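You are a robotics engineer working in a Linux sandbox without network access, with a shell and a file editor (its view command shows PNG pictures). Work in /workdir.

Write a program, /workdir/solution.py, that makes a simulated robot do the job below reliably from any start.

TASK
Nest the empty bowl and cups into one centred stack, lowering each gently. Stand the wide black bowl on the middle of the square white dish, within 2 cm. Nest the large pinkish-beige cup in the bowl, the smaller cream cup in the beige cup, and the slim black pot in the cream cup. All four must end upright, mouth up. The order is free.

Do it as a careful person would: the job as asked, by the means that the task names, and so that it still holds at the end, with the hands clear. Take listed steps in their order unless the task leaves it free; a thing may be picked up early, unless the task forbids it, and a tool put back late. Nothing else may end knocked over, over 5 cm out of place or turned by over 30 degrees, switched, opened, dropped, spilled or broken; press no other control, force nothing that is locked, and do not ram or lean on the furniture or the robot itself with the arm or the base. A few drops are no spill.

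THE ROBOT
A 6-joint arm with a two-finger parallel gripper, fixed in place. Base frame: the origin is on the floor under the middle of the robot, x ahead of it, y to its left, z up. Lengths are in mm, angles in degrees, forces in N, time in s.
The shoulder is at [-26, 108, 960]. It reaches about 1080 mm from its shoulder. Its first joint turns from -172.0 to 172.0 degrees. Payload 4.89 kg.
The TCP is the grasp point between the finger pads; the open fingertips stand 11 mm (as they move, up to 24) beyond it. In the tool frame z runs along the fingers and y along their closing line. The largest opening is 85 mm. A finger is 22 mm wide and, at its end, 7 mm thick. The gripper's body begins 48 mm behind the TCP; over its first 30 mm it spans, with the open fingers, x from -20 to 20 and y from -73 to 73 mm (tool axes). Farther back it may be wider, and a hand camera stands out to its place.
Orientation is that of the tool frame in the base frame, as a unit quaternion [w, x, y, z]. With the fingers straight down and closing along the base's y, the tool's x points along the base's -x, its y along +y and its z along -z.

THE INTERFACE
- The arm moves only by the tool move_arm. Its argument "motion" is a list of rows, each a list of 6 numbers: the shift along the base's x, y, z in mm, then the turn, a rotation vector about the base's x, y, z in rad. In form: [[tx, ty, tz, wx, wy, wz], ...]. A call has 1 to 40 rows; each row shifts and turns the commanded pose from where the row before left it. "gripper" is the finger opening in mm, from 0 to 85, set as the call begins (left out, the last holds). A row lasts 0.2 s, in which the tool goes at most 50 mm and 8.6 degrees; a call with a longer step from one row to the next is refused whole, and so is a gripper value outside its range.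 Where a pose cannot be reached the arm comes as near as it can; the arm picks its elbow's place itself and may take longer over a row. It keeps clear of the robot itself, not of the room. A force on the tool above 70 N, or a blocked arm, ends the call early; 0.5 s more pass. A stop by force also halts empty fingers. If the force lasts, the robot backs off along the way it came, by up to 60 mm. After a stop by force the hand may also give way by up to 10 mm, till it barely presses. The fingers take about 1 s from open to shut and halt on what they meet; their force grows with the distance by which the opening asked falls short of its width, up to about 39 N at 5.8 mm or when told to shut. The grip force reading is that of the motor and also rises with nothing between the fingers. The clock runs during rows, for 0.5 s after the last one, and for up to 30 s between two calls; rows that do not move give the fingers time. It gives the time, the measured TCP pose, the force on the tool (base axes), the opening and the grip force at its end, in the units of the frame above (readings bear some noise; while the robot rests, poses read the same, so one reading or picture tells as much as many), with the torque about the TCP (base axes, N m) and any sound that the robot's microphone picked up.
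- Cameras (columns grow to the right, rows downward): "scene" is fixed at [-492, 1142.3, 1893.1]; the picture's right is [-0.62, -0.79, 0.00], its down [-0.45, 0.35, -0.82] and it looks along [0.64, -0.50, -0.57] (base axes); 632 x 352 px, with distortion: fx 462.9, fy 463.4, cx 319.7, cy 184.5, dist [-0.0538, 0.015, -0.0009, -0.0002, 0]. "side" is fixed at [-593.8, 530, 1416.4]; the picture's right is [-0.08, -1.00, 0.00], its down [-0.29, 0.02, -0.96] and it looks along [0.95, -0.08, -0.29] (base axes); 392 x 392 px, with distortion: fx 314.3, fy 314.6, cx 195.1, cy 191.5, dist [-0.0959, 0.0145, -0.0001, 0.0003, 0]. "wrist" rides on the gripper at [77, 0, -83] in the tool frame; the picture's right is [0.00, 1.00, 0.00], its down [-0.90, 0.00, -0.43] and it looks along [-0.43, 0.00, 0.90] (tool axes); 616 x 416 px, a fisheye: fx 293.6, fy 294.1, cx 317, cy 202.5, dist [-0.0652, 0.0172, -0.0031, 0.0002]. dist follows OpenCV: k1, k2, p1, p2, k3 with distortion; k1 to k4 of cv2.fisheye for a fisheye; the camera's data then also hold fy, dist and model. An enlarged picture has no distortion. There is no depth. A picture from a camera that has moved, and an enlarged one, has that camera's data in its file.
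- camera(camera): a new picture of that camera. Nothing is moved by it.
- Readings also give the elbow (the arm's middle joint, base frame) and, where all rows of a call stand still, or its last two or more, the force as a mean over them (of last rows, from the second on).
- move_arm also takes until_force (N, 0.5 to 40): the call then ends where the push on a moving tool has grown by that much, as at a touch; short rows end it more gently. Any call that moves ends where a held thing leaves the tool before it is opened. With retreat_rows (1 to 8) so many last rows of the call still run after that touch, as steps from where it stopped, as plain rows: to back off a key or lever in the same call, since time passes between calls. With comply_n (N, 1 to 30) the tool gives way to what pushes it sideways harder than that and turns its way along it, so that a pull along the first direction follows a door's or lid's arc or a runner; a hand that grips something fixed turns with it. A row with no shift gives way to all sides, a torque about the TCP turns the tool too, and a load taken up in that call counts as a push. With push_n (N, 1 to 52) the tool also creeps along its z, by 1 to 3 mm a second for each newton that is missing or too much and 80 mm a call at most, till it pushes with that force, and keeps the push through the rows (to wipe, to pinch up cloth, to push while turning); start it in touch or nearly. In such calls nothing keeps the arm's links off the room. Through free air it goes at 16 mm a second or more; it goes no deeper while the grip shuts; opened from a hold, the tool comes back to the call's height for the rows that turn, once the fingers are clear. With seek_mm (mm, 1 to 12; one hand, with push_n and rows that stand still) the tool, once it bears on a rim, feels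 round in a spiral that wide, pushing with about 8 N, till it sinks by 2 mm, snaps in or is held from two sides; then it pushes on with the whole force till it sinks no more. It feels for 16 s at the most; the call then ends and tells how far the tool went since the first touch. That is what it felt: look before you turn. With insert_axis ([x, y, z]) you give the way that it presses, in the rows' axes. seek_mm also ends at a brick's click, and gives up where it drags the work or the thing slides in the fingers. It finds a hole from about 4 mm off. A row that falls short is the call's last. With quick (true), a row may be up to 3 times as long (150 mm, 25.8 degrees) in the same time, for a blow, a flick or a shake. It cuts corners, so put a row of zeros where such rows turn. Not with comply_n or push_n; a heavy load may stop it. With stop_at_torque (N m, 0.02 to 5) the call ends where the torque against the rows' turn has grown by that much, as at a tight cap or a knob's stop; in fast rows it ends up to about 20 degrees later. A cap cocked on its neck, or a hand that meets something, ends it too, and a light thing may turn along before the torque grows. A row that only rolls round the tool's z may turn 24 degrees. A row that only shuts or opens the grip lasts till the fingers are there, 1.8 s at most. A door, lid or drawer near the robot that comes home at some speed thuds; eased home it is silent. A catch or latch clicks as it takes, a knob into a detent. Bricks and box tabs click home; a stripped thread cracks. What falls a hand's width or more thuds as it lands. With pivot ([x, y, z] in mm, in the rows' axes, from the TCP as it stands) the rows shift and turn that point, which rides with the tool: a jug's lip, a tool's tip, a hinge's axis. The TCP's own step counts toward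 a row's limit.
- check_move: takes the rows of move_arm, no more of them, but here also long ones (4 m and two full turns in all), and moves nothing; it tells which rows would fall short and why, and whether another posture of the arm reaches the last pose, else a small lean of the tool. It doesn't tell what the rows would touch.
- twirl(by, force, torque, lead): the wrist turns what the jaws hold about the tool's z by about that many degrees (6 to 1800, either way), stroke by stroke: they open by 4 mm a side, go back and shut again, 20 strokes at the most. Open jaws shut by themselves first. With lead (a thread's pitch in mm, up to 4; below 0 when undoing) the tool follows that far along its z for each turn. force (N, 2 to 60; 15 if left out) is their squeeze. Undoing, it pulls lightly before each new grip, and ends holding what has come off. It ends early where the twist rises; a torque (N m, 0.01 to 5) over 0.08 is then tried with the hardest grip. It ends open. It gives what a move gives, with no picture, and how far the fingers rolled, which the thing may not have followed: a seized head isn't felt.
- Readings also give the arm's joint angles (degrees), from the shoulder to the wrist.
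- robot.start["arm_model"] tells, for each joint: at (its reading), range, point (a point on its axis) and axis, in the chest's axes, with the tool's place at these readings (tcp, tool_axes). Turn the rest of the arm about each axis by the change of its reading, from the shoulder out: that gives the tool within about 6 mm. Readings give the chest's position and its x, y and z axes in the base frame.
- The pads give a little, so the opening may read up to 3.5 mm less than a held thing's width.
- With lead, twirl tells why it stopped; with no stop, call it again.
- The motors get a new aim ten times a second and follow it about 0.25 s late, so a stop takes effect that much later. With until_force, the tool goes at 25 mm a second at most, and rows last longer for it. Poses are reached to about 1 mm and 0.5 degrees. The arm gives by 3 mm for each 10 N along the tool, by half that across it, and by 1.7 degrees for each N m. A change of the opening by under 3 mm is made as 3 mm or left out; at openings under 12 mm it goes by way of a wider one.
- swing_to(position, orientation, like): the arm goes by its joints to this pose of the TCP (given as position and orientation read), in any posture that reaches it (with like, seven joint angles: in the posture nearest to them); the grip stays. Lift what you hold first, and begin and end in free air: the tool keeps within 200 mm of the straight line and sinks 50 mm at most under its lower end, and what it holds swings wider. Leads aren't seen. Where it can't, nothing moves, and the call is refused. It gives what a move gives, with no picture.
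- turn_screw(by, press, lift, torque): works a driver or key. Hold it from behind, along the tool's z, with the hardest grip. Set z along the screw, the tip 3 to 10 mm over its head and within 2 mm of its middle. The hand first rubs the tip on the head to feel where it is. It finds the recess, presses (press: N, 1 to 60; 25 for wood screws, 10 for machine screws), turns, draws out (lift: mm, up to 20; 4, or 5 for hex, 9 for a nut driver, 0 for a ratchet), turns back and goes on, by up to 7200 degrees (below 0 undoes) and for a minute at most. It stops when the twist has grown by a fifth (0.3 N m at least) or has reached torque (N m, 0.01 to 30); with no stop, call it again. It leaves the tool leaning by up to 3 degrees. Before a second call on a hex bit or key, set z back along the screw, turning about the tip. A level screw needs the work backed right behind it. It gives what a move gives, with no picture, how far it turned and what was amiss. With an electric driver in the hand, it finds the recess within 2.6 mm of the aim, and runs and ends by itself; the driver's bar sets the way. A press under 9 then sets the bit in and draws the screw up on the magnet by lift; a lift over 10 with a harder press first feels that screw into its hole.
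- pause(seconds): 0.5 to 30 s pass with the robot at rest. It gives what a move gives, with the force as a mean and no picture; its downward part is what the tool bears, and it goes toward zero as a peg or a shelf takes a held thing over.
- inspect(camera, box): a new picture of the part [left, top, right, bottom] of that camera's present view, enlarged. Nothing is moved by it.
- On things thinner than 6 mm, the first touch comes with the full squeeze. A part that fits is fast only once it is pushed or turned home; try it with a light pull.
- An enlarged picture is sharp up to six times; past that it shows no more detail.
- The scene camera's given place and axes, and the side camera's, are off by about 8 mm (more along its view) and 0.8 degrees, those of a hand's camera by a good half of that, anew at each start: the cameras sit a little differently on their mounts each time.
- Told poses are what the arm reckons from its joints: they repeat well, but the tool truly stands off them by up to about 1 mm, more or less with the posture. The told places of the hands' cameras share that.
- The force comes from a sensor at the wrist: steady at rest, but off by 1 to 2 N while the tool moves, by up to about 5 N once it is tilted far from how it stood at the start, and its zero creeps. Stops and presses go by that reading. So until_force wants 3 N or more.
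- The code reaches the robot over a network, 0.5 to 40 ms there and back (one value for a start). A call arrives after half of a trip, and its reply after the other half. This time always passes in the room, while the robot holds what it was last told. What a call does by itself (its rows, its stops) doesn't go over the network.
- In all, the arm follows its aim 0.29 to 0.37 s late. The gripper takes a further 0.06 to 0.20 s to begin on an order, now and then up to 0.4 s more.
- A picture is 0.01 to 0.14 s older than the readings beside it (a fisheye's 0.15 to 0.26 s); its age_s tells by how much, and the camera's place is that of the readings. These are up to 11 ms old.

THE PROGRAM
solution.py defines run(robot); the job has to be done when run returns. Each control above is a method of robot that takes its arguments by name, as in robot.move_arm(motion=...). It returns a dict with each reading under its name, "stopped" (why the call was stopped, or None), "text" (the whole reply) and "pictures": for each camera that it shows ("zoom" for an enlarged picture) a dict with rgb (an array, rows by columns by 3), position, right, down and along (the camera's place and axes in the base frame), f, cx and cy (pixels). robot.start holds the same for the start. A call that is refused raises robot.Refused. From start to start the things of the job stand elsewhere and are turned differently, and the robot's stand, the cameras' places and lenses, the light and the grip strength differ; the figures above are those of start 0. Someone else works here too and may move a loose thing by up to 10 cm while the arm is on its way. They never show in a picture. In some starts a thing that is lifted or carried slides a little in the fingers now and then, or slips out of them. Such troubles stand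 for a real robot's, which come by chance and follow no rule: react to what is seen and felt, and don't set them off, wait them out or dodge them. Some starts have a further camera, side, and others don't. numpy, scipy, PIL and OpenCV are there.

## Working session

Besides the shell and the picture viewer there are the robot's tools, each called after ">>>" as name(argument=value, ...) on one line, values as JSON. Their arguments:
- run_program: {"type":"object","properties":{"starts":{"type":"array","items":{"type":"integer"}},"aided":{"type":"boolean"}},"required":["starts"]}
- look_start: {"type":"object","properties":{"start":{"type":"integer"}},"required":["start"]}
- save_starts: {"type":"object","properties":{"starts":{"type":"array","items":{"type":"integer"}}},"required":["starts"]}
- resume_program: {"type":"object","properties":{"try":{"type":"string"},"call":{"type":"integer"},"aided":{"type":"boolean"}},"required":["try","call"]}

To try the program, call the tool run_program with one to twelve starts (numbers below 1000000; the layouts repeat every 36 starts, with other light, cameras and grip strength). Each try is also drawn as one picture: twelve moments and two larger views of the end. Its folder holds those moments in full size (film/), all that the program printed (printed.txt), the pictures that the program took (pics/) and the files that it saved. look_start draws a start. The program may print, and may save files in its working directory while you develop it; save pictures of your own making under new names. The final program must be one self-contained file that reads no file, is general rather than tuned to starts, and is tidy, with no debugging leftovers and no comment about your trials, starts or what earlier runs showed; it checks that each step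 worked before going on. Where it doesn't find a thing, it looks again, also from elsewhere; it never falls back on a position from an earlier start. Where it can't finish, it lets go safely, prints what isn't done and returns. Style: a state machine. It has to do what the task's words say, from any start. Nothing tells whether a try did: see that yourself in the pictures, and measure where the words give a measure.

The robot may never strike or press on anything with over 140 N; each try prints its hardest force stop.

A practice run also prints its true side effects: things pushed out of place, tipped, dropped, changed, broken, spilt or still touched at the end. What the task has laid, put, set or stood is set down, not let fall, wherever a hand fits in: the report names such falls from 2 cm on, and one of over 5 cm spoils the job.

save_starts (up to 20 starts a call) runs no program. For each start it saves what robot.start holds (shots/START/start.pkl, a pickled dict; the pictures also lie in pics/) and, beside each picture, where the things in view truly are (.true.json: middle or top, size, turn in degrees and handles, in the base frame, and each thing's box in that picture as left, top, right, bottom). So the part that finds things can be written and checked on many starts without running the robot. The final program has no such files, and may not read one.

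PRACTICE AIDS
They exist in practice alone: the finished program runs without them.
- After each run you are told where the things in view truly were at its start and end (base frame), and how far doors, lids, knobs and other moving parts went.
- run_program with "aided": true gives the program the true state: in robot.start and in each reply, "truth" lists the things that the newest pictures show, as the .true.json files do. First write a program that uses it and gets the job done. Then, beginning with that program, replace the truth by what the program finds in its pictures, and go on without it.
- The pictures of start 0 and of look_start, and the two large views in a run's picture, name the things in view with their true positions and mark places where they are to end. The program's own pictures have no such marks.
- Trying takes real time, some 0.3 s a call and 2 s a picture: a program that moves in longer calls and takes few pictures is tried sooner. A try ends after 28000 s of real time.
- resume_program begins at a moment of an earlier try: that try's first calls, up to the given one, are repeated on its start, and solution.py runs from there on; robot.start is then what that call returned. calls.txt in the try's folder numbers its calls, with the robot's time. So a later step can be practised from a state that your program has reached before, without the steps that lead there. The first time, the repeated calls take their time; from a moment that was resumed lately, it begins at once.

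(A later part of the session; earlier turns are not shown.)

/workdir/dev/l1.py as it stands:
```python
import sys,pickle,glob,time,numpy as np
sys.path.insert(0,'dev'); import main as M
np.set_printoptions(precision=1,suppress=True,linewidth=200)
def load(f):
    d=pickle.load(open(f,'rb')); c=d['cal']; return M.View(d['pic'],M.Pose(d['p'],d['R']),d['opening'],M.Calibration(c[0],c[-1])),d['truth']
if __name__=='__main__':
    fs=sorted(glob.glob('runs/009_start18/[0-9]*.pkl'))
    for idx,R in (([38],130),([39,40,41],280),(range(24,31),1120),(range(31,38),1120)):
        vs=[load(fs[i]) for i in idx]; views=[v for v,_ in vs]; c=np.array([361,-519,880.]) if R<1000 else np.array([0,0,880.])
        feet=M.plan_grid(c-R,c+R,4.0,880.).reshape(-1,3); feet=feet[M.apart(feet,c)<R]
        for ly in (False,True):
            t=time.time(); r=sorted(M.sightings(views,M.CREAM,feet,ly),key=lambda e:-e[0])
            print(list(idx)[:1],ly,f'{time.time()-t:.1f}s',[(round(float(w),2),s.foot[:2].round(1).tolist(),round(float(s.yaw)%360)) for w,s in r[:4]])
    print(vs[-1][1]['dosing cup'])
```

```bash
cd /workdir && wc -l dev/main.py && cat dev/main.py | sed -n 1,420p
```

```text
1030 dev/main.py
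"""Nests the black bowl, the beige cup, the cream cup and the black pot on the white dish.

The wrist camera is calibrated on the counter's grain. Each thing is found by laying its outline
over the pictures, and is lowered until the wrist feels it stand. Units are mm, degrees and N.
"""
from collections import Counter, namedtuple
from copy import copy
from itertools import combinations, product

import cv2
import numpy as np
from scipy.optimize import least_squares
from scipy.spatial.transform import Rotation

# The things: outer radius (for the dish, half the side) at the top and at the base, height, floor.
Thing = namedtuple("Thing", "name top base height floor")
DISH = Thing("white dish", 54.8, 50.0, 14.0, 4.0)
BOWL = Thing("black bowl", 51.5, 43.3, 60.0, 5.0)
BEIGE = Thing("beige cup", 35.6, 29.9, 95.0, 5.0)
CREAM = Thing("cream cup", 27.6, 23.5, 75.0, 5.0)
POT = Thing("black pot", 21.6, 18.2, 100.0, 5.0)
STACK = (DISH, BOWL, BEIGE, CREAM, POT)
TALL = (BEIGE, CREAM, POT)      # these can come to lie on their side
WALL = 2.7
COUNTER = 880.0         # height of the top on which they stand

# Finger openings to come in, to hold and to let go, how far the tips reach below the rim, and
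# whether the grip serves to nest the thing, to stand it elsewhere first, or to lay it elsewhere.
# The bowl is pinched by its wall. The cream cup sinks below the beige one's rim, so it is held
# from inside. The pot is held by the end that will stand out of the stack, and is let go so
# narrowly that the fingertips cannot wedge in the beige cup's mouth.
Grip = namedtuple("Grip", "enter hold leave depth purpose")
GRIPS = {BOWL: Grip(30, 0, 25, 30, "nest"), BEIGE: Grip(85, 0, 85, 30, "nest"),
         CREAM: Grip(10, 30, 10, 17, "nest"), POT: Grip(66, 0, 50, 15, "nest")}
SLANT_GRIP = Grip(80, 0, 80, 40, "stand")

Calibration = namedtuple("Calibration", "mount grey")
FIRST_GUESS = Calibration(np.zeros(6), np.full(3, 145.0))
Sighting = namedtuple("Sighting", "foot yaw lying score shown")
Pose = namedtuple("Pose", "position tool")

UP = np.array([0.0, 0.0, 1.0])
FINGERS_DOWN = np.diag([-1.0, 1.0, -1.0])
CAMERA = np.array([77.0, 0.0, -83.0])
BODY = np.array([(0, 0, -90, 45), (80, 0, -95, 22), (-48, 0, -100, 25), (0, 0, -160, 45)])   # x, y, z, radius
UPPER_ARM, FOREARM, MAX_STRETCH = 425.0, 392.0, 806.0
BERTH = 420.0           # that a travelling hand gives the shoulder
FREE_HEIGHT = 170.0     # of the empty hand over the counter, between two places
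CARRY_HEIGHT = 130.0    # of a carried thing's foot over the counter
MIN_SCORE = 0.24        # edge support from which an outline counts as seen
KNOWN_SCORE = 0.19      # the same, where the thing's place is known beforehand
OFF_CENTRE = 6.0        # by which a thing may stand off the middle of the one below it
MAX_VISITS = 10         # of one state for one thing


class Stuck(Exception):
    """The job cannot go on."""


def best_of(options, reason):
    """The option whose first entry is highest, without that entry; Stuck if none is possible."""
    options = [option for option in options if option[0] > -np.inf]
    if not options:
        raise Stuck(reason)
    return max(options, key=lambda option: option[0])[1:]


# ---------------------------------------------------------------- geometry

def unit(vectors):
    return vectors / (np.linalg.norm(vectors, axis=-1, keepdims=True) + 1e-12)


def apart(a, b):
    """Horizontal distance."""
    return np.linalg.norm((a - b)[..., :2], axis=-1)


def bearing(vector):
    return np.degrees(np.arctan2(vector[1], vector[0]))


def wrapped(angle):
    return (angle + 180.0) % 360.0 - 180.0


def rotation(axis, angles):
    """Matrix of a turn about the axis "x", "y" or "z"; a stack of them for several angles."""
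    return Rotation.from_rotvec(np.multiply.outer(angles, np.eye(3)["xyz".index(axis)]), degrees=True).as_matrix()


def tool_axes(heading, slant=0.0, roll=0.0):
    """Fingers down and closing across the heading, their tips slanted towards it."""
    return rotation("z", heading) @ FINGERS_DOWN @ rotation("x", roll) @ rotation("y", -slant)


def heading_of(tool):
    return bearing(tool[:, 1]) - 90.0


def rows_through(poses):
    """The shift and the turn from each pose to the next."""
    return [np.r_[b.position - a.position, Rotation.from_matrix(b.tool @ a.tool.T).as_rotvec()].tolist()
            for a, b in zip(poses, poses[1:])]


def fingertip(opening):
    """How far the fingertips stand beyond the TCP."""
    return np.interp(opening, [0, 20, 44, 60, 72, 85], [24, 23.8, 21.7, 18.7, 15.5, 11])


def ring(radius, height, radians):
    return np.stack([radius * np.cos(radians), radius * np.sin(radians), np.full_like(radians, height)], -1)


def plan_grid(low, high, pitch, height):
    x, y = np.meshgrid(np.arange(low[0], high[0], pitch), np.arange(low[1], high[1], pitch), indexing="ij")
    return np.stack([x, y, np.full_like(x, height)], -1)


def footprint(thing):
    """Radius of the circle that the thing covers."""
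    return 1.35 * thing.top if thing is DISH else thing.top


def hull(thing, foot):
    """Points that span the upright thing."""
    around = np.linspace(0, 2 * np.pi, 32)
    return foot + np.r_[ring(thing.base, 0.0, around), ring(thing.top, thing.height, around)]


def lying_frame(thing):
    """Base and axes of a vessel that lies on its side, its middle over the origin and its mouth towards x."""
    axes = rotation("y", np.degrees(np.arctan2(thing.height, thing.top - thing.base)))
    return UP * (thing.top + thing.base) / 2 - axes[:, 2] * thing.height / 2, axes


def hand_on(thing, grip, heading, slant):
    """The poses, from the foot of the upright thing, in which the hand takes it with that grip."""
    tips = UP * (thing.height - grip.depth)
    if thing is BOWL:
        wall = thing.top - WALL / 2 - (thing.top - thing.base) * grip.depth / thing.height
        for side in (1, -1):
            tool = tool_axes(heading, slant, 7.0 * side)
            yield Pose(tips + side * wall * tool_axes(heading)[:, 1] - fingertip(0) * tool[:, 2], tool)
    else:
        tool = tool_axes(heading, slant)
        yield Pose(tips + 12 * UP - (fingertip(grip.hold or 2 * thing.top) - 12) * tool[:, 2], tool)


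# ---------------------------------------------------------------- pictures

def sample(image, pixels):
    """The image's values at the given pixels, zero outside it."""
    flat = pixels.reshape(-1, 2).astype(np.float32)
    rows = np.pad(flat, ((0, -len(flat) % 1024), (0, 0))).reshape(-1, 1024, 2)
    values = cv2.remap(image, rows, None, cv2.INTER_LINEAR).reshape(-1, *image.shape[2:])
    return values[:len(flat)].reshape(pixels.shape[:-1] + image.shape[2:])


class View:
    """A picture of the wrist camera, with the place from which it was taken."""

    def __init__(self, picture, hand, opening, calibration):
        self.picture, self.hand, self.opening = picture, hand, opening
        self.rgb = np.asarray(picture["rgb"], np.float32)
        axes = np.array([picture["right"], picture["down"], picture["along"]], float).T
        self.told = np.array(picture["position"], float), Rotation.from_matrix(axes).as_matrix()
        self.adopt(calibration)

    def placed(self, mount):
        """The camera's position and axes, given its shift and turn on the mount."""
        eye, axes = self.told
        return eye + axes @ mount[:3], axes @ Rotation.from_rotvec(mount[3:], degrees=True).as_matrix()

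    def adopt(self, calibration):
        """Takes over a calibration and marks what the lens shows clear of the fingers."""
        self.eye, self.axes = self.placed(calibration.mount)
        self.grey, self.maps = calibration.grey, {}
        self.clear = np.zeros(self.rgb.shape[:2], np.float32)
        cv2.circle(self.clear, (round(self.picture["cx"]), round(self.picture["cy"])), round(self.picture["f"]), 1, -1)
        self.clear[:2] = self.clear[-2:] = 0
        tip, gap = fingertip(self.opening), self.opening / 2
        finger = (((-11, 11), (gap, gap + 7), (tip - 8, tip)),
                  ((-11, 11), (gap, gap + 14), (tip - 42, tip - 7)),
                  ((-14, 14), (gap + 2, gap + 20), (tip - 80, tip - 42)),
                  ((-16, 16), (20, 75), (-90, tip - 68)))
        for side, spans in product((1, -1), finger):
            box = np.array(list(product(*(np.linspace(*span, 5) for span in spans)))) * [1, side, 1]
            self.hide(self.hand.position + box @ self.hand.tool.T)

    def hide(self, points):
        """Marks the part of the picture that lies behind a convex body."""
        shape = cv2.convexHull(np.round(self.project(points)).astype(np.int32))
        cv2.fillConvexPoly(self.clear, shape, 0)
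        cv2.polylines(self.clear, [shape], True, 0, 4)

    def without(self, places):
        """A copy in which the things at those places are masked."""
        view = copy(self)
        view.clear = self.clear.copy()
        for thing, foot in places.items():
            view.hide(hull(thing, foot))
        return view

    def project(self, points):
        lens = self.picture
        x, y, z = np.moveaxis(((points - self.eye) @ self.axes).astype(np.float32), -1, 0)
        off_axis = np.hypot(x, y) + 1e-6
        angle = np.minimum(np.arctan2(off_axis, z), 1.5)
        scale = angle * np.polyval(np.float32([*lens["dist"][3::-1], 1.0]), angle * angle) / off_axis
        return np.stack([lens["f"] * x * scale + lens["cx"], lens["fy"] * y * scale + lens["cy"]], -1) - 0.5

    def edges(self, spread):
        """Strength (up to 1) times the cosine and sine of twice each edge's direction."""
        if spread not in self.maps:
            light_and_hue = np.float32([[0.33, 0.33, 0.33], [1.5, -1.5, 0.0], [0.6, 0.6, -1.2]])
            image = cv2.GaussianBlur(self.rgb @ light_and_hue.T, (0, 0), 0.7)
            gx, gy = (cv2.Sobel(image, -1, *order, scale=1 / 8) for order in ((1, 0), (0, 1)))
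            xx, yy, xy = (gx * gx).sum(2), (gy * gy).sum(2), (gx * gy).sum(2)
            size = np.sqrt(xx + yy) + 1e-6
            field = np.dstack([yy - xx, -2 * xy]) / (size * (size + 12))[..., None]
            self.maps[spread] = cv2.GaussianBlur(field, (0, 0), spread)
        return self.maps[spread]

    def paint(self, thing):
        """Where the picture has the thing's colour, judged against the counter's grey."""
        if thing not in self.maps:
            red, green, blue = np.moveaxis(cv2.GaussianBlur(self.rgb, (0, 0), 1.2) / self.grey, -1, 0)
            light = (red + green + blue) / 3 + 1e-3
            pink, yellow = (red - green) / light, (green - blue) / light
            if thing is DISH:
                mask = (light > 1.0) & (np.abs(pink) < 0.09) & (np.abs(yellow) < 0.09)
            elif thing is BEIGE:
                mask = (light > 0.15) & (pink > 0.055) & (pink > 0.9 * yellow) & (yellow > -0.02)
            elif thing is CREAM:
                mask = (light > 0.15) & (yellow > 0.04) & (yellow > pink) & (pink > -0.03)
            else:
                mask = light < 0.6
            self.maps[thing] = mask.astype(np.float32)
        return self.maps[thing]


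# ---------------------------------------------------------------- calibration

def grain(view, grid):
    """The fine texture of the counter in plan view, and where the view shows it well."""
    pixels = view.project(grid)
    plan = sample(np.log(view.rgb.mean(2) + 8), pixels)
    detail = cv2.GaussianBlur(plan, (0, 0), 0.8) - cv2.GaussianBlur(plan, (0, 0), 3)
    steep = np.linalg.norm(grid - view.eye, axis=-1) < 1.6 * (view.eye[2] - grid[..., 2])
    return np.clip(detail, -0.08, 0.08), steep & (sample(view.clear, pixels) > 0.5)


def grain_matches(first, second, reach, half=12):
    """Cells of the first plan view, and by how many cells their texture is shifted in the second."""
    cells, shifts, far = [], [], half + reach
    shared = (first[1] & second[1])[far:-far:2 * half, far:-far:2 * half]
    for a, b in np.argwhere(shared) * 2 * half + far:
        patch = first[0][a - half:a + half + 1, b - half:b + half + 1]
        if not 0.004 < patch.std() < 0.04:
            continue
        fit = cv2.matchTemplate(second[0][a - far:a + far + 1, b - far:b + far + 1], patch, cv2.TM_CCOEFF_NORMED)
        i, j = np.unravel_index(fit.argmax(), fit.shape)
        if fit[i, j] > 0.6 and min(i, j) > 0 and max(i, j) < 2 * reach:
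            peak = [(u - w) / (2 * (u - 2 * v + w) - 1e-9) for u, v, w in (fit[i - 1:i + 2, j], fit[i, j - 1:j + 2])]
            cells.append((a, b))
            shifts.append((i - reach + peak[0], j - reach + peak[1], 0.0))
    return np.array(cells), np.array(shifts)


def ray_misses(mount, pairs):
    """How far matched rays miss each other on the counter, for an error of the camera's mount."""
    misses = [mount / [10, 10, 10, 1, 1, 1]]
    for (first, rays), (second, seen) in pairs:
        eye, axes = first.placed(mount)
        rays = rays @ axes.T
        spots = eye + rays * (COUNTER - eye[2]) / rays[:, 2:]
        eye, axes = second.placed(mount)
        misses.append(300 * (unit(spots - eye) @ axes - seen).ravel())
    return np.concatenate(misses)


def calibrate(views, pitch=1.5):
    """The camera's error on its mount and the counter's colour; None if too little matches."""
    eyes = np.array([view.eye for view in views])
    grid = plan_grid(eyes.min(0) - 300, eyes.max(0) + 300, pitch, COUNTER)
    mount = FIRST_GUESS.mount
    for reach in (18, 3):
        plans = [(view, grain(view, grid)) for view in views]
        pairs, colours = [], []
        for (first, first_plan), (second, second_plan) in combinations(plans, 2):
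            cells, shifts = grain_matches(first_plan, second_plan, reach)
            if len(cells):
                spots = grid[cells[:, 0], cells[:, 1]]
                pairs.append([(view, unit(points - view.eye) @ view.axes)
                              for view, points in ((first, spots), (second, spots + shifts * pitch))])
                colours.extend(sample(first.rgb, first.project(spots)))
        if len(colours) < 60:
            return None
        for loss in ("soft_l1", "cauchy"):
            mount = least_squares(ray_misses, mount, loss=loss, f_scale=0.4, args=(pairs,)).x
        calibration = Calibration(mount, np.median(colours, axis=0))
        for view in views:
            view.adopt(calibration)
    return calibration


# ---------------------------------------------------------------- finding things

def vessel_outline(thing, eyes, n):
    """Curves that a vessel shows to each of the eyes, in its own frame, with their segments' weights."""
    facing = np.arctan2(eyes[:, 1:2], eyes[:, :1])
    cone = thing.base + (thing.top - thing.base) * eyes[:, 2:] / thing.height
    limb = np.arccos(np.clip(cone / (np.hypot(eyes[:, :1], eyes[:, 1:2]) + 1e-6), -1, 1))
    sweep = np.linspace(-np.pi, np.pi, 4 * n + 1)
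    outside, near = limb > 0.3, np.abs(sweep[1:] + sweep[:-1]) / 2 < limb
    above, below = eyes[:, 2:] > thing.height, eyes[:, 2:] < 0
    lip = np.where(near, *{BOWL: (1.0, 0.0), POT: (2.0, 1.4)}.get(thing, (1.0, 0.7)))
    curves = [(ring(thing.top, thing.height, facing + sweep), np.where(above, 1.0 - 0.6 * near, near)),
              (ring(thing.top - WALL, thing.height, facing + sweep), above * lip),
              (ring(thing.base, 0.0, facing + limb * np.linspace(-1, 1, 2 * n + 1)), outside)]
    if below.any():
        curves.append((ring(thing.base, 0.0, facing + sweep), below & ~near))
    share = np.linspace(0, 1, n + 1)[:, None]
    for side in (facing + limb, facing - limb):
        low, high = ring(thing.base, 0.0, side), ring(thing.top, thing.height, side)
        curves.append((low + share * (high - low), outside))
    if thing in (BEIGE, CREAM):
        floor, eye = ring(thing.base - WALL, thing.floor, facing + sweep), eyes[:, None]
        mouth = floor + (eye - floor) * (thing.height - thing.floor) / np.maximum(eye[..., 2:] - thing.floor, 1)
        shows = above & (np.hypot(mouth[..., 0], mouth[..., 1]) < thing.top - WALL - 1)
        curves.append((floor, shows[:, 1:] & shows[:, :-1]))
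    return curves


def lying_outline(thing, eyes, n):
    """The same for a vessel on its side."""
    base, axes = lying_frame(thing)
    return [(base + points @ axes.T, weight) for points, weight in vessel_outline(thing, (eyes - base) @ axes, n)]


def dish_outline(thing, eyes, n):
    """The same for the square dish."""
    curves = []
    for out in ring(1.0, 0.0, np.arange(4) * np.pi / 2):
        side = out + np.linspace(-0.78, 0.78, n + 1)[None, :, None] * np.cross(UP, out)
        outside = (eyes @ out - thing.top > 0.35 * eyes[:, 2])[:, None]
        curves += [(side * thing.top + UP * thing.height, 1.0),
                   (side * (thing.top - WALL) + UP * thing.height, 0.3),
                   (side * thing.base, outside)]
    return curves


def rate(views, thing, feet, yaws, spread, n, lying=False):
    """For each pose, the mean edge support of its outline, and how many outlines' worth are in sight."""
    outline = dish_outline if thing is DISH else lying_outline if lying else vessel_outline
    turns = rotation("z", np.atleast_1d(yaws))
    total = shown = 0.0
    for view in views:
        eyes = ((view.eye - feet)[:, None] @ turns)[:, 0]
        support = seen = whole = 0.0
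        for points, weight in outline(thing, eyes, n):
            pixels = view.project(feet[:, None] + points @ turns.transpose(0, 2, 1))
            middle = (pixels[:, 1:] + pixels[:, :-1]) / 2
            dx, dy = np.moveaxis(np.diff(pixels, axis=1), -1, 0)
            length = np.hypot(dx, dy) + 1e-6
            field, clear = sample(view.edges(spread), middle), weight * sample(view.clear, middle)
            support += (clear * (field[..., 0] * (dx * dx - dy * dy) + field[..., 1] * 2 * dx * dy) / length).sum(1)
            seen += (clear * length).sum(1)
            whole += (weight * length).sum(1)
        total, shown = total + support / whole, shown + seen / whole
    return total / (shown + 0.15), shown


def tone(views, thing, feet, lying):
    """For each place, the share of the thing's body that has its colour in the views."""
    height = thing.floor if thing is DISH else thing.top if lying else thing.height
    body = feet[:, None] + ring(0.65 * thing.top, height * np.linspace(0.5, 1.0, 10), np.arange(10) * 2.4)
    right = seen = 0.0
    for view in views:
        pixels, paint = view.project(body), view.paint(thing)
        if lying and thing in (BEIGE, CREAM):       # a pale side that faces the lamps looks white
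            paint = np.maximum(paint, view.paint(DISH))
        clear = sample(view.clear, pixels)
        right, seen = right + (clear * sample(paint, pixels)).mean(1), seen + clear.mean(1)
    return right / (seen + 0.1)


def refine(views, thing, foot, yaw=0.0, lying=False, free_height=False):
    """The best fit of the outline within a few mm of a place."""
    span = np.arange(-2.0, 3.0)
    rises, turns = span if free_height else [0], 1.5 * span if lying or thing is DISH else [0]
    moves = np.array(list(product(span, span, rises, turns)))
    pose = np.r_[foot, yaw]
    for step in (2.0, 1.0, 0.5, 0.25):
        poses = pose + moves * step
        scores, shown = rate(views, thing, poses[:, :3], poses[:, 3], 1.5 if step > 1 else 0.5, 16, lying)
        best = scores.argmax()
        pose = poses[best]
    return Sighting(pose[:3], pose[3], lying, scores[best], shown[best])


def convincing(thing, sighting):
    """Whether the fit is good enough. Oblong clutter resembles a lying cup, so that needs more."""
    margin = (0.04 if thing is POT else 0.08) if sighting.lying else 0.0
    return sighting.score > MIN_SCORE + margin and sighting.shown > 0.4


def sightings(views, thing, feet, lying):
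    """The convincing sightings of the thing at the given places, each with its worth."""
    feet = feet[tone(views, thing, feet, lying) > 0.45] if len(feet) else feet
    if not len(feet):
        return
    yaws = np.arange(0.0, 360.0 if lying else 90.0 if thing is DISH else 1.0, 9.0)
    scores = np.array([rate(views, thing, feet, yaw, 2.0, 4, lying)[0] for yaw in yaws])
    yaws, scores = yaws[scores.argmax(0)], scores.max(0)
    for _ in range(5):
        best = scores.argmax()
        if scores[best] <= 0:
```

```bash
cd /workdir && sed -n 420,1100p dev/main.py
```

```text
        if scores[best] <= 0:
            break
        for flip in (0.0, 180.0) if lying else (0.0,):
            sighting = refine(views, thing, feet[best], yaws[best] + flip, lying)
            colour = tone(views, thing, sighting.foot[None], lying)[0]
            if convincing(thing, sighting) and colour > 0.6:
                yield sighting.score * colour, sighting
        scores[apart(feet, feet[best]) < 12] = 0


def find(views, thing, feet, may_lie):
    """The best sighting of the thing at one of the given places, or None."""
    found = [entry for lying in {False, may_lie} for entry in sightings(views, thing, feet, lying)]
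    return max(found, key=lambda entry: entry[0])[1] if found else None


# ---------------------------------------------------------------- the arm

class Arm:
    """Moves of the tool, and the room that the hand and the links take."""

    def __init__(self, robot):
        self.robot, self.reading = robot, robot.start
        self.shoulder = np.add(robot.start["chest position"], robot.start["arm_model"]["point"][0])

    @property
    def pose(self):
        w, x, y, z = self.reading["orientation"]
        return Pose(np.array(self.reading["position"], float), Rotation.from_quat([x, y, z, w]).as_matrix())

    @property
    def opening(self):
        return self.reading["opening"]

    @property
    def load_left(self):
        return "left the tool" in (self.reading["stopped"] or "") or "thud" in self.reading["text"]

    def azimuth(self, point):
        return bearing(point - self.shoulder)

    def polar(self, azimuth, radius, height):
        return np.r_[self.shoulder[:2], 0.0] + rotation("z", azimuth) @ [radius, 0.0, height]

    def wrist(self, pose):
        """From the shoulder: the last wrist joint, the one before it, the forearm's end, and the elbow's axis."""
        last = pose.position - 242 * pose.tool[:, 2] - self.shoulder
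        swing = np.arctan2(last[1], last[0]) - np.arcsin(min(134 / np.hypot(*last[:2]), 1.0))
        across = np.array([-np.sin(swing), np.cos(swing), 0.0])
        middle = last - 100 * unit(np.cross(pose.tool[:, 2], across))
        return last, middle, middle - 134 * across, across

    def twist(self, pose):
        """How far the hand is turned from facing away from the robot."""
        return wrapped(heading_of(pose.tool) - self.azimuth(pose.position))

    def clears_counter(self, pose):
        """Whether the gripper's body and its camera stay well above the counter."""
        return (pose.position[2] + BODY[:, :3] @ pose.tool[2] - BODY[:, 3]).min() > COUNTER + 15

    def reaches(self, pose):
        last, _, end, _ = self.wrist(pose)
        return (np.hypot(*last[:2]) > 250 and np.linalg.norm(end) <= MAX_STRETCH
                and abs(self.twist(pose)) < 140 and self.clears_counter(pose))

    def drawn_in(self, pose):
        """The pose, moved towards the robot as far as its reach demands."""
        while np.linalg.norm(self.wrist(pose)[2]) > MAX_STRETCH + 2:
            pose = Pose(pose.position - unit((pose.position - self.shoulder) * [1, 1, 0]), pose.tool)
        return pose

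    @staticmethod
    def hand_balls(pose, opening):
        """Balls (x, y, z, radius) that cover the gripper and its camera."""
        tip, gap = fingertip(opening), opening / 2
        balls = list(BODY)
        for side in (1, -1):
            balls += [(0, side * (gap + 5), tip - 10, 12), (0, side * (gap + 9), tip - 35, 14),
                      (0, side * (40 + gap / 3), -60, 22)]
        balls = np.array(balls, float)
        return np.c_[pose.position + balls[:, :3] @ pose.tool.T, balls[:, 3]]

    def link_balls(self, pose):
        """Balls that cover the upper arm, the forearm and the wrist."""
        last, middle, end, across = self.wrist(pose)
        span = np.linalg.norm(end)
        along = (UPPER_ARM ** 2 - FOREARM ** 2 + span ** 2) / (2 * span)
        elbow = unit(end) * along + np.cross(unit(end), across) * np.sqrt(max(UPPER_ARM ** 2 - along ** 2, 0.0))
        links = ((138 * across, elbow + 138 * across, 55), (elbow, end, 42), (end, middle, 45), (middle, last, 45))
        return np.array([(*(self.shoulder + point), radius)
                         for start, stop, radius in links for point in np.linspace(start, stop, 12)])

    def follow(self, path, **options):
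        """Goes through the poses and comes to rest; False if it ended at a touch or lost its load."""
        rows = rows_through([self.pose] + [self.drawn_in(pose) for pose in path]) + [[0.0] * 6] * 2
        for first in range(0, len(rows), 40):
            self.reading = self.robot.move_arm(motion=rows[first:first + 40], **options)
            if self.reading["stopped"] or self.load_left:
                if "until_force" not in options and not self.load_left:
                    raise Stuck(f"the arm was {self.reading['stopped']}")
                return False
        return True

    def straight(self, position, tool=None, step=20.0, **options):
        """A straight move of so many mm a row."""
        start = self.pose
        turn = Rotation.from_matrix((start.tool if tool is None else tool) @ start.tool.T).as_rotvec()
        count = int(max(np.linalg.norm(position - start.position) / step, np.degrees(np.linalg.norm(turn)) / 7)) + 1
        return self.follow([Pose(start.position + share * (position - start.position),
                                 Rotation.from_rotvec(share * turn).as_matrix() @ start.tool)
                            for share in np.arange(1, count + 1) / count], **options)

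    def rise(self, height, step=20.0):
        position = self.pose.position
        return position[2] > height - 3 or self.straight(np.r_[position[:2], height], step=step)

    def travel(self, goal, step=35.0, **options):
        """A move that is straight but bends round the robot; the wrist turns the way that keeps it in range."""
        start, ends = self.pose, (self.pose, goal)
        nearest = min(BERTH, *(apart(pose.position, self.shoulder) for pose in ends))
        twists = [self.twist(pose) for pose in ends]
        first, last = (rotation("z", -heading_of(pose.tool)) @ pose.tool for pose in ends)
        lean = Rotation.from_matrix(last @ first.T).as_rotvec()

        def on_way(share):
            point = start.position + share * (goal.position - start.position)
            azimuth = self.azimuth(point)
            heading = rotation("z", azimuth + np.interp(share, (0, 1), twists))
            return Pose(self.polar(azimuth, max(apart(point, self.shoulder), nearest), point[2]),
                        heading @ Rotation.from_rotvec(share * lean).as_matrix() @ first)

        shares = np.linspace(0, 1, 25)
        moves = rows_through([on_way(share) for share in shares])
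        rows = np.r_[0, np.cumsum([max(np.linalg.norm(move[:3]) / step, np.degrees(np.linalg.norm(move[3:])) / 7)
                                   for move in moves])]
        shares = np.interp(np.linspace(0, rows[-1], int(rows[-1]) + 2)[1:], rows, shares)
        return self.follow([on_way(share) for share in shares], **options)

    def fingers(self, opening):
        self.reading = self.robot.move_arm(motion=[[0.0] * 6] * 3, gripper=float(opening))


# ---------------------------------------------------------------- the job

class Strip:
    """The free part of the counter, told from the row in which the things stand. The clutter is at its back."""

    def __init__(self, feet, shoulder):
        middle = feet.mean(0)
        along, across, _ = np.linalg.svd(feet - middle)[2]
        self.back = across * np.sign(across @ (middle - shoulder))
        self.axes = np.array([along, self.back]).T
        self.low, self.high = (feet @ self.axes).min(0) - (250, 130), (feet @ self.axes).max(0) + (250, 170)
        extent = (feet - middle) @ along
        spots = middle + np.linspace(extent.min(), extent.max(), 25)[:, None] * along
        self.spots = spots[apart(spots, shoulder) > BERTH + 80]

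    def holds(self, feet):
        return ((feet @ self.axes > self.low) & (feet @ self.axes < self.high)).all(1)


class Job:
    """The state machine. Each state is a method that returns the next one."""

    def __init__(self, robot):
        self.robot, self.arm = robot, Arm(robot)
        self.calibration = FIRST_GUESS
        self.places = {}        # each thing's foot, as last seen
        self.unsure = set()     # things that were lost from sight or from the hand, and may have toppled
        self.toppled = {}       # for each thing on its side, the heading of its mouth
        self.vacated = []       # spots on the counter from which things were taken
        self.strip = None       # the part of the counter in which the things can be
        self.nested = 1         # how many things of STACK are in place, the dish included
        self.seated = set()     # things that were felt to stand on their seat
        self.visits = Counter()
        self.misses = []        # the tool's axes in each try since the last grasp that held
        self.grip = None        # the grip in use
        self.hold = None        # the hand's pose on the thing, from the upright thing's foot
        self.held = None        # the held thing's foot in the tool frame

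    def run(self):
        state = self.survey
        try:
            while state:
                self.visits[state, self.nested] += 1
                if self.visits[state, self.nested] > MAX_VISITS:
                    raise Stuck(f"the step '{state.__name__}' keeps failing")
                state = state()
        except (Stuck, self.robot.Refused) as reason:
            self.give_up(reason)

    @property
    def thing(self):
        return STACK[self.nested]

    @property
    def support(self):
        return STACK[self.nested - 1]

    @property
    def seat(self):
        """Where the present thing's foot stands once it is nested."""
        return self.places[self.support] + UP * self.support.floor

    def repeats(self, state):
        """How often the state was entered before, for the present thing."""
        return self.visits[state, self.nested] - 1

    # ---- states

    def survey(self):
        """Looks over everything in reach, from other places each time, and finds what is not nested yet."""
        again = self.repeats(self.survey)
        azimuths = np.arange(-54.0, 70.0, 20.0) + (0, 8, -6)[again % 3]
        if self.arm.azimuth(self.arm.pose.position) > 6:
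            azimuths = azimuths[::-1]
        views = [self.look_out(azimuth, 560 - 40 * (again % 3), 260 + 70 * (k % 2), 80 * (-1) ** (k + again))
                 for k, azimuth in enumerate(azimuths)]
        if self.calibration is FIRST_GUESS:
            self.calibration = calibrate(views) or FIRST_GUESS
        wanted = [thing for thing in (DISH, BEIGE, CREAM, BOWL, POT)
                  if thing in STACK[self.nested:] or self.nested == 1]
        for thing in wanted:
            self.places.pop(thing, None)
        missing = [thing.name for thing in wanted if not self.locate(views, thing, self.arm.shoulder, 1120)]
        if self.calibration is FIRST_GUESS:
            missing.insert(0, "counter's top")
        if missing and again >= 3:
            raise Stuck("I cannot find the " + " and the ".join(missing))
        if missing:
            print("Looking again for the " + " and the ".join(missing))
            return self.survey
        self.strip = self.strip or Strip(np.array(list(self.places.values())), self.arm.shoulder)
        return self.approach

    def approach(self):
        """Brings the hand over the thing, and makes sure in two pictures where it is."""
        thing, expected, lying = self.thing, self.places[self.thing], self.thing in self.toppled
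        self.grip, self.hold = self.plan_grasp()
        position, tool = self.grasp_pose(self.hold)
        start = position - (40 if lying else 110) * tool[:, 2]
        start[2] = max(start[2], COUNTER + FREE_HEIGHT)
        far = self.look_from(Pose(start, tool), gripper=float(self.grip.enter))
        if not self.locate([far], thing, expected, 130, expected[2]):
            return self.search
        near, facing = self.grasp_pose(self.hold)
        if apart(near, position) > 12 or np.abs(facing - tool).max() > 0.3:
            print(f"The {thing.name} is not as it was last seen; coming in anew")
            return self.approach
        gap = 75 if lying else min((self.grip.depth + 16) / -tool[2, 2], 75)
        self.arm.straight(near - gap * facing[:, 2], facing)
        close = self.look()
        sighting = refine([close], thing, self.places[thing], self.toppled.get(thing, 0.0), lying)
        if sighting.score < KNOWN_SCORE or apart(sighting.foot, self.places[thing]) > 4:
            self.misses.append(facing)
            self.arm.straight(start)
            return self.approach
        self.note(thing, refine([far, close], thing, sighting.foot, sighting.yaw, lying))
        return self.grasp

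    def grasp(self):
        """Goes in gently and closes the grip."""
        if self.arm.straight(*self.grasp_pose(self.hold), step=5, until_force=5):
            self.arm.fingers(self.grip.hold)
            width = 0 if self.thing is BOWL else self.thing.top + self.thing.base
            if self.grip.hold or (self.pinching() and abs(self.arm.opening - width) < 10):
                position, tool = self.arm.pose
                foot = self.places[self.thing] if self.grip.purpose == "lay" else self.stance()[0]
                self.held = (foot - position) @ tool
                self.seated.discard(self.thing)
                self.misses.clear()
                return self.lift
            self.arm.fingers(self.grip.enter)
        print(f"The fingers did not get round the {self.thing.name}")
        self.misses.append(self.arm.pose.tool)
        self.withdraw()
        return self.search

    def lift(self):
        """Lifts the thing a little and checks the hold."""
        origin, lay = self.places[self.thing], self.toppled.pop(self.thing, None) is not None
        if lay:
            print(f"The {self.thing.name} lay on its side; I will {self.grip.purpose} it on a free spot")
        elif origin[2] < COUNTER + 1:
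            self.vacated.append(origin)
        if not (self.arm.rise(self.arm.pose.position[2] + 25, step=5)
                and (self.pinching() if lay else self.holding(self.look()))):
            return self.recover
        if not lay and self.hold_depth() < 0.45 * self.grip.depth:
            print(f"The {self.thing.name} has slid in the fingers; taking it anew")
            self.put_down()
            return self.approach
        return {"nest": self.carry, "stand": self.stage, "lay": self.shift}[self.grip.purpose]

    def shift(self):
        """Lays a toppled thing that was hemmed in on a free spot, where the hand can turn it up."""
        spot, tool = self.plan_placing(self.free(self.strip.spots, self.thing.height))
        self.places[self.thing] = spot
        if not self.bring_over(spot, tool) or not self.pinching():
< truncated lines 300-315 >
...    """Carries the thing to the stack, and measures both in one picture."""
        expected, again = self.places[self.support], self.repeats(self.carry)
        _, tool = self.plan_placing([self.seat])
        lookout = self.lookout(self.seat, tool, self.carry_height() + (0, 50, 100)[again % 3])
        if not (self.arm.rise(self.carry_height(), step=8) and self.arm.travel(lookout, step=20)):
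            return self.recover
        view = self.look()
        if not self.holding(view):
            return self.recover
        if not self.locate([view], self.support, expected, 140, expected[2]):
            if again % 3 < 2:
                return self.carry
            print(f"The {self.support.name} is not in its place")
            self.put_down()
            if self.support is DISH:
                return self.survey
            self.nested -= 1
            return self.check
        shift = self.places[self.support] - expected
        for lower in STACK[:self.nested - 1]:
            self.places[lower] = self.places[lower] + shift
        if np.linalg.norm(shift) > 12:
            print(f"The {self.support.name} stands {np.linalg.norm(shift):.0f} mm from where it was")
            return self.carry
        return self.lower

    def lower(self):
        """Lowers the thing until it stands, and lets go only if that is at the height of its seat."""
        if not self.bring_over(self.seat, self.arm.pose.tool):
            return self.recover
        miss = self.touch_down(self.seat)
        if self.arm.load_left:
            return self.recover
        if miss is None or miss > 4:
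            print(f"The {self.thing.name} did not come to rest on its seat")
            return self.stage if self.repeats(self.lower) % 2 else self.carry
        self.let_go()
        self.seated.add(self.thing)
        return self.check

    def check(self):
        """Looks into the stack from two sides: does the thing stand upright in its middle?"""
        thing, seat, tool = self.thing, self.seat, tool_axes(self.arm.azimuth(self.seat))
        views = [self.look_from(self.lookout(seat + side * tool[:, 1], tool, seat[2] + 200)) for side in (-30, 30)]
        if not self.locate(views, thing, seat, 25, seat[2]):
            return self.search
        off = apart(self.places[thing], seat)
        if off > OFF_CENTRE or thing not in self.seated:
            print(f"The {thing.name} may not sit well; seating it anew")
            return self.approach
        print(f"The {thing.name} stands {off:.1f} mm from the middle of the {self.support.name}")
        self.nested += 1
        return self.approach if self.nested < len(STACK) else self.finish

    def recover(self):
        """The thing is not in the hand as it should be: gets the hand free and looks for the thing."""
        print(f"The {self.thing.name} has slipped")
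        self.robot.pause(seconds=1.5)
        self.arm.fingers(0)
        if self.pinching():
            self.put_down()
            return self.approach
        position, tool = self.arm.pose
        self.places[self.thing] = np.r_[(position + tool @ self.held)[:2], COUNTER]
        self.held = None
        return self.check if apart(self.places[self.thing], self.seat) < 110 else self.search

    def search(self):
        """Looks for the thing round its last place, from three sides."""
        last = self.places[self.thing]
        self.unsure.add(self.thing)
        radius = np.clip(apart(last, self.arm.shoulder) - 60, 380, 760)
        views = [self.look_out(self.arm.azimuth(last), radius, height, turn)
                 for height, turn in ((240, 80), (290, 0), (240, -80))]
        return self.approach if self.locate(views, self.thing, last, 280) else self.survey

    def finish(self):
        self.arm.rise(COUNTER + 300)
        print("Done: the bowl, both cups and the pot are nested on the dish")

    def give_up(self, reason):
        """Sets down what is held, clears the hand and tells what is left."""
        try:
            if self.held is not None:
                self.put_down()
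            self.arm.rise(COUNTER + 250)
        except (Stuck, self.robot.Refused) as trouble:
            print(f"The hand could not be cleared: {trouble}")
        left = ", ".join(thing.name for thing in STACK[self.nested:]) or "nothing"
        print(f"Stopped, because {reason}. Not nested: {left}")

    # ---- looking

    def look(self):
        picture = self.robot.camera(camera="wrist")["pictures"]["wrist"]
        return View(picture, self.arm.pose, self.arm.opening, self.calibration)

    def look_from(self, pose, **options):
        """Goes to the pose with an empty hand, and looks."""
        self.arm.rise(COUNTER + FREE_HEIGHT)
        self.arm.travel(pose, **options)
        return self.look()

    def look_out(self, azimuth, radius, height, turn):
        """A view from high up, with the hand leaning outwards and turned about its fingers."""
        tool = rotation("z", azimuth) @ rotation("y", -15.0) @ tool_axes(turn)
        return self.look_from(Pose(self.arm.polar(azimuth, radius, COUNTER + height), tool))

    @staticmethod
    def lookout(point, tool, height):
        """The pose at that height from which the camera sees the point past a held thing."""
        ray, camera = tool[:, 2], tool @ CAMERA
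        return Pose(point - camera + ray * (height + camera[2] - point[2]) / ray[2], tool)

    def locate(self, views, thing, centre, radius, height=COUNTER):
        """Looks for the thing within the radius, and notes its place if it is found."""
        feet = plan_grid(centre - radius, centre + radius, 4.0, height).reshape(-1, 3)
        feet = feet[(apart(feet, centre) < radius) & (apart(feet, self.arm.shoulder) > 200)]
        if self.strip:
            feet = feet[self.strip.holds(feet)]
        raised = height > COUNTER + 1
        stacked = STACK[:self.nested + 1] if raised or thing is self.support else ()
        others = {other: foot for other, foot in self.places.items() if other is not thing and other not in stacked}
        for other, foot in others.items():
            feet = feet[apart(feet, foot) > thing.base + other.base - 5]
        may_lie = thing in self.unsure and thing in TALL and not raised
        sighting = find([view.without(others) for view in views] if may_lie else views, thing, feet, may_lie)
        if sighting:
            self.note(thing, sighting)
        else:
            self.unsure.add(thing)
        return sighting is not None

    def note(self, thing, sighting):
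        self.places[thing] = sighting.foot
        self.toppled.pop(thing, None)
        if sighting.lying:
            self.toppled[thing] = sighting.yaw

    def pinching(self):
        """Whether shut fingers are kept apart by something."""
        return self.grip.hold == 0 and self.arm.opening > 1.0

    def holding(self, view):
        """Whether the thing hangs in the hand. If so, notes just where, and masks it in the view."""
        if self.grip.hold == 0 and not self.pinching():
            return False
        thing, (position, tool) = self.thing, view.hand
        sideways = np.arange(-8.0, 9.0, 4.0)
        feet = position + tool @ self.held + list(product(sideways, sideways, np.arange(-27.0, 13.0, 3.0)))
        best = rate([view], thing, feet, 0.0, 2.0, 8)[0].argmax()
        sighting = refine([view], thing, feet[best], free_height=True)
        if sighting.score < KNOWN_SCORE or sighting.foot[2] < self.places[thing][2] + 4:
            return False
        self.held = (sighting.foot - position) @ tool
        view.hide(hull(thing, sighting.foot))
        return True

    def hold_depth(self):
        """How far the fingertips reach below the held thing's rim."""
        return self.thing.height + (self.hold.tool @ (self.held - UP * fingertip(self.arm.opening)))[2]

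    # ---- planning

    def free(self, spots, radius):
        """Those of the spots that the hand reaches from above and that have so much room round them."""
        return [spot for spot in spots
                if self.arm.reaches(Pose(spot + 230 * UP, tool_axes(self.arm.azimuth(spot))))
                and self.room(np.r_[spot, radius][None], [self.thing]) > 0]

    def stance(self):
        """The middle of the present thing's base, and its axes."""
        if self.thing not in self.toppled:
            return self.places[self.thing], np.eye(3)
        (base, axes), turn = lying_frame(self.thing), rotation("z", self.toppled[self.thing])
        return self.places[self.thing] + turn @ base, turn @ axes

    def grasp_pose(self, hold):
        base, axes = self.stance()
        return Pose(base + axes @ hold.position, axes @ hold.tool)

    def room(self, balls, ignored):
        """The least gap between the balls and the things."""
        gaps = [np.inf]
        for thing, foot in self.places.items():
            if thing not in ignored:
                beside = np.maximum(apart(balls[:, :3], foot) - footprint(thing), 0)
                above = np.maximum(balls[:, 2] - foot[2] - thing.height, 0)
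                gaps.append((np.hypot(beside, above) - balls[:, 3]).min())
        return min(gaps)

    def merit(self, pose, opening, foot):
        """Favours poses with room round the arm, the hand away from the clutter and the wrist little turned."""
        hand, twist = self.arm.hand_balls(pose, opening), self.arm.twist(pose)
        balls = np.r_[hand, self.arm.link_balls(pose)]
        ignored = STACK[:self.nested + 1] if foot[2] > COUNTER + 1 else [self.thing]
        back, rear = self.strip.back, self.strip.high[1]
        room = min(self.room(balls, ignored), rear + 30 - (balls[:, :3] @ back + balls[:, 3]).max())
        low = hand[hand[:, 2] - hand[:, 3] < COUNTER + 110]
        behind = np.max((low[:, :3] - foot) @ back + low[:, 3], initial=0.0)
        return np.interp(room, (-8, 12, 25), (-60, 12, 25), left=-np.inf) - 0.2 * behind - 0.04 * abs(twist)

    def ways(self):
        """The ways to take the thing, each as a cost, a grip, a heading and a slant.

        A standing thing is taken as steeply as the arm's reach allows. A toppled one is taken
        at a slant that keeps the hand off the counter both before and after it is turned up,
        or, if its mouth is hemmed in, anywhere along its side.
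        """
        thing, azimuth = self.thing, self.arm.azimuth(self.places[self.thing])
        if thing in self.toppled:
            gap = min(2 * thing.top + 18, 85)
            for heading, sign in ((0.0, 1), (180.0, -1)):
                for slant in np.arange(25.0, 61.0, 5.0):
                    yield 0.3 * abs(slant - 45), SLANT_GRIP, heading, sign * slant
                for slant, share in product(np.arange(60.0, 136.0, 15.0), (0.65, 0.4, 0.9)):
                    grip = Grip(gap, 0, gap, share * thing.height, "lay")
                    yield 25 + 0.2 * abs(slant - 90), grip, heading, sign * slant
            return
        for turn in np.arange(-90.0, 91.0, 15.0):
            yield 0.0, GRIPS[thing], azimuth + turn, 0.0
        cost, grip = (0.0, GRIPS[BOWL]) if thing is BOWL else (30.0, SLANT_GRIP)
        for slant, turn in product(np.arange(5.0, 66.0, 5.0), np.arange(-30.0, 31.0, 15.0)):
            yield cost + 0.5 * slant, grip, azimuth + turn, slant

    def plan_grasp(self):
        """The best grip and pose on the thing that the arm can get into, unlike those that missed."""
        options = []
        for cost, grip, heading, slant in self.ways():
            for hold in hand_on(self.thing, grip, heading, slant):
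                pose = self.grasp_pose(hold)
                if ((grip.purpose == "lay" or self.arm.clears_counter(Pose(hold.position + COUNTER * UP, hold.tool)))
                        and self.arm.reaches(pose) and self.arm.reaches(Pose(pose.position + 35 * UP, pose.tool))):
                    misses = sum(np.abs(tool - pose.tool).max() < 0.3 for tool in self.misses)
                    merit = self.merit(pose, grip.enter, self.places[self.thing])
                    options.append((merit - cost - 15 * misses, grip, hold))
        return best_of(options, f"the hand cannot get at the {self.thing.name}")

    def plan_placing(self, spots, headroom=CARRY_HEIGHT):
        """The best of the spots for the held thing, and the tool's axes there. A lying thing is to face the front."""
        lean = rotation("z", -heading_of(self.posture())) @ self.posture()
        options = []
        for spot, turn in product(spots, np.arange(-135.0, 136.0, 15.0)):
            tool = rotation("z", self.arm.azimuth(spot) + turn) @ lean
            pose = Pose(spot - tool @ self.held, tool)
            poses = [pose, Pose(pose.position + headroom * UP, tool)]
            if spot[2] > COUNTER + 1:
                poses.append(self.lookout(spot, tool, self.carry_height()))
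            if all(map(self.arm.reaches, poses)):
                mouth = tool @ self.hold.tool[2]
                options.append((self.merit(pose, self.grip.leave, spot) - 30 * mouth @ self.strip.back, spot, tool))
        return best_of(options, f"there is no place in reach for the {self.thing.name}")

    # ---- handling

    def posture(self):
        """The tool's axes, but for their heading, in which the held thing is set down."""
        return lying_frame(self.thing)[1] @ self.hold.tool if self.grip.purpose == "lay" else self.hold.tool

    def carry_height(self):
        """The TCP's height at which the held thing passes over all others."""
        return COUNTER + CARRY_HEIGHT - (self.posture() @ self.held)[2]

    def bring_over(self, spot, tool):
        """Carries the held thing to right above a spot; False if it slipped out."""
        above = Pose(np.r_[(spot - tool @ self.held)[:2], self.carry_height()], tool)
        return self.arm.rise(above.position[2], step=8) and self.arm.travel(above, step=20)

    def touch_down(self, spot):
        """Lowers the held thing until it is borne. Tells how high over the spot, or None if nothing bore it."""
        tool = self.arm.pose.tool
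        down = spot - tool @ self.held
        free = self.arm.pose.position[2] < down[2] + 10 or self.arm.straight(down + 10 * UP, step=5, until_force=4)
        if free and self.arm.straight(down - 14 * UP, step=1.5, until_force=3):
            return None
        return self.arm.pose.position[2] - down[2]

    def put_down(self):
        """Sets the held thing down on its last place and lets go of it."""
        spot, (position, tool) = self.places[self.thing], self.arm.pose
        if apart(position + tool @ self.held, spot) > 12:
            self.bring_over(*self.plan_placing([spot], headroom=0.0))
        self.touch_down(spot)
        self.let_go()

    def let_go(self):
        self.arm.fingers(self.grip.leave)
        self.held = None
        self.withdraw()

    def withdraw(self):
        position, tool = self.arm.pose
        self.arm.straight(position - 70 * tool[:, 2], step=10)


def run(robot):
    Job(robot).run()
```

```bash
cd /workdir && cat dev/r6.py; ls dev; ls runs | tail -20
```

```text
from l1 import *
from main import *
np.set_printoptions(precision=2,suppress=True,linewidth=200)
TN={DISH:'pill dish',BOWL:'tint bowl',BEIGE:'brush cup',CREAM:'dosing cup',POT:'brush pot'}
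def ev(files,th,foot,yaw,R=130):
    T=load(files[-1])[1]; O={t:np.array([*T[n]['centre'][:2],T[n]['foot_top_z'][0]]) for t,n in TN.items() if t is not th and n in T}
    V=[load(f)[0].without(O if sys.argv[1]=='1' else {}) for f in files]; foot=np.array([*foot,880.])
    s=refine(V,th,foot,yaw,True); print([f.split('/')[-1][:2] for f in files],'true: score %.2f shown %.2f'%(s.score,s.shown),'tone',tone(V,th,s.foot[None],True),[round(float(tone([v],th,s.foot[None],True)[0]),2) for v in V],[round(float(refine([v],th,foot,yaw,True).score),2) for v in V])
    feet=plan_grid(foot-R,foot+R,4.,880.).reshape(-1,3); feet=feet[apart(feet,foot)<R]
    if th is POT: feet=feet[apart(feet,np.array([476,281,0]))>63]
    for ly in (False,True): print('    ',ly,[(round(float(w),2),round(float(x.score),2),x.foot[:2].round().tolist(),round(float(x.yaw)%360)) for w,x in sorted(sightings(V,th,feet,ly),key=lambda e:-e[0])[:4]])
if __name__=='__main__':
    g=lambda d,ks:[glob.glob(f'runs/{d}/{k}_*.pkl')[0] for k in ks]
    for k in (72,73,74): ev(g('027_start52',[k]),POT,(541,187),75.)
    for ks in ([56,57,58],range(59,66),range(66,73),range(73,80),range(80,87),[88,89,90]): ev(g('027_start40',ks),CREAM,(462,822),28.)
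base.py
counter.pkl
data.py
e1.py
e2.py
e3.py
e4.py
final_v1.py
hem.py
l1.py
l2.py
m1.py
m2.py
m3.py
m4.py
m5.py
m6.py
m7.py
main.py
main_v0.py
main_v1.py
main_v2.py
main_v3.py
main_v4.py
main_v5.py
main_v6.py
main_v7.py
mont.py
mounts.pkl
p1.py
p2.py
p3.py
p4.py
p5.py
r1.py
r2.py
r3.py
r4.py
r5.py
r6.py
res180.py
see.py
slips.py
t1.py
t2.py
t3.py
t4.py
t5.py
t6.py
t7.py
t8.py
t9.py
tail.py
topple.py
v1.py
v2.py
wig.py
x1.py
023_start183
023_start188
023_start189
023_start190
023_start192
023_start194
023_start198
023_start200
023_start207
023_start230
024_start180
025_start180
026_start46
026_start52
026_start63
026_start68
027_start40
027_start46
027_start52
027_start63
```

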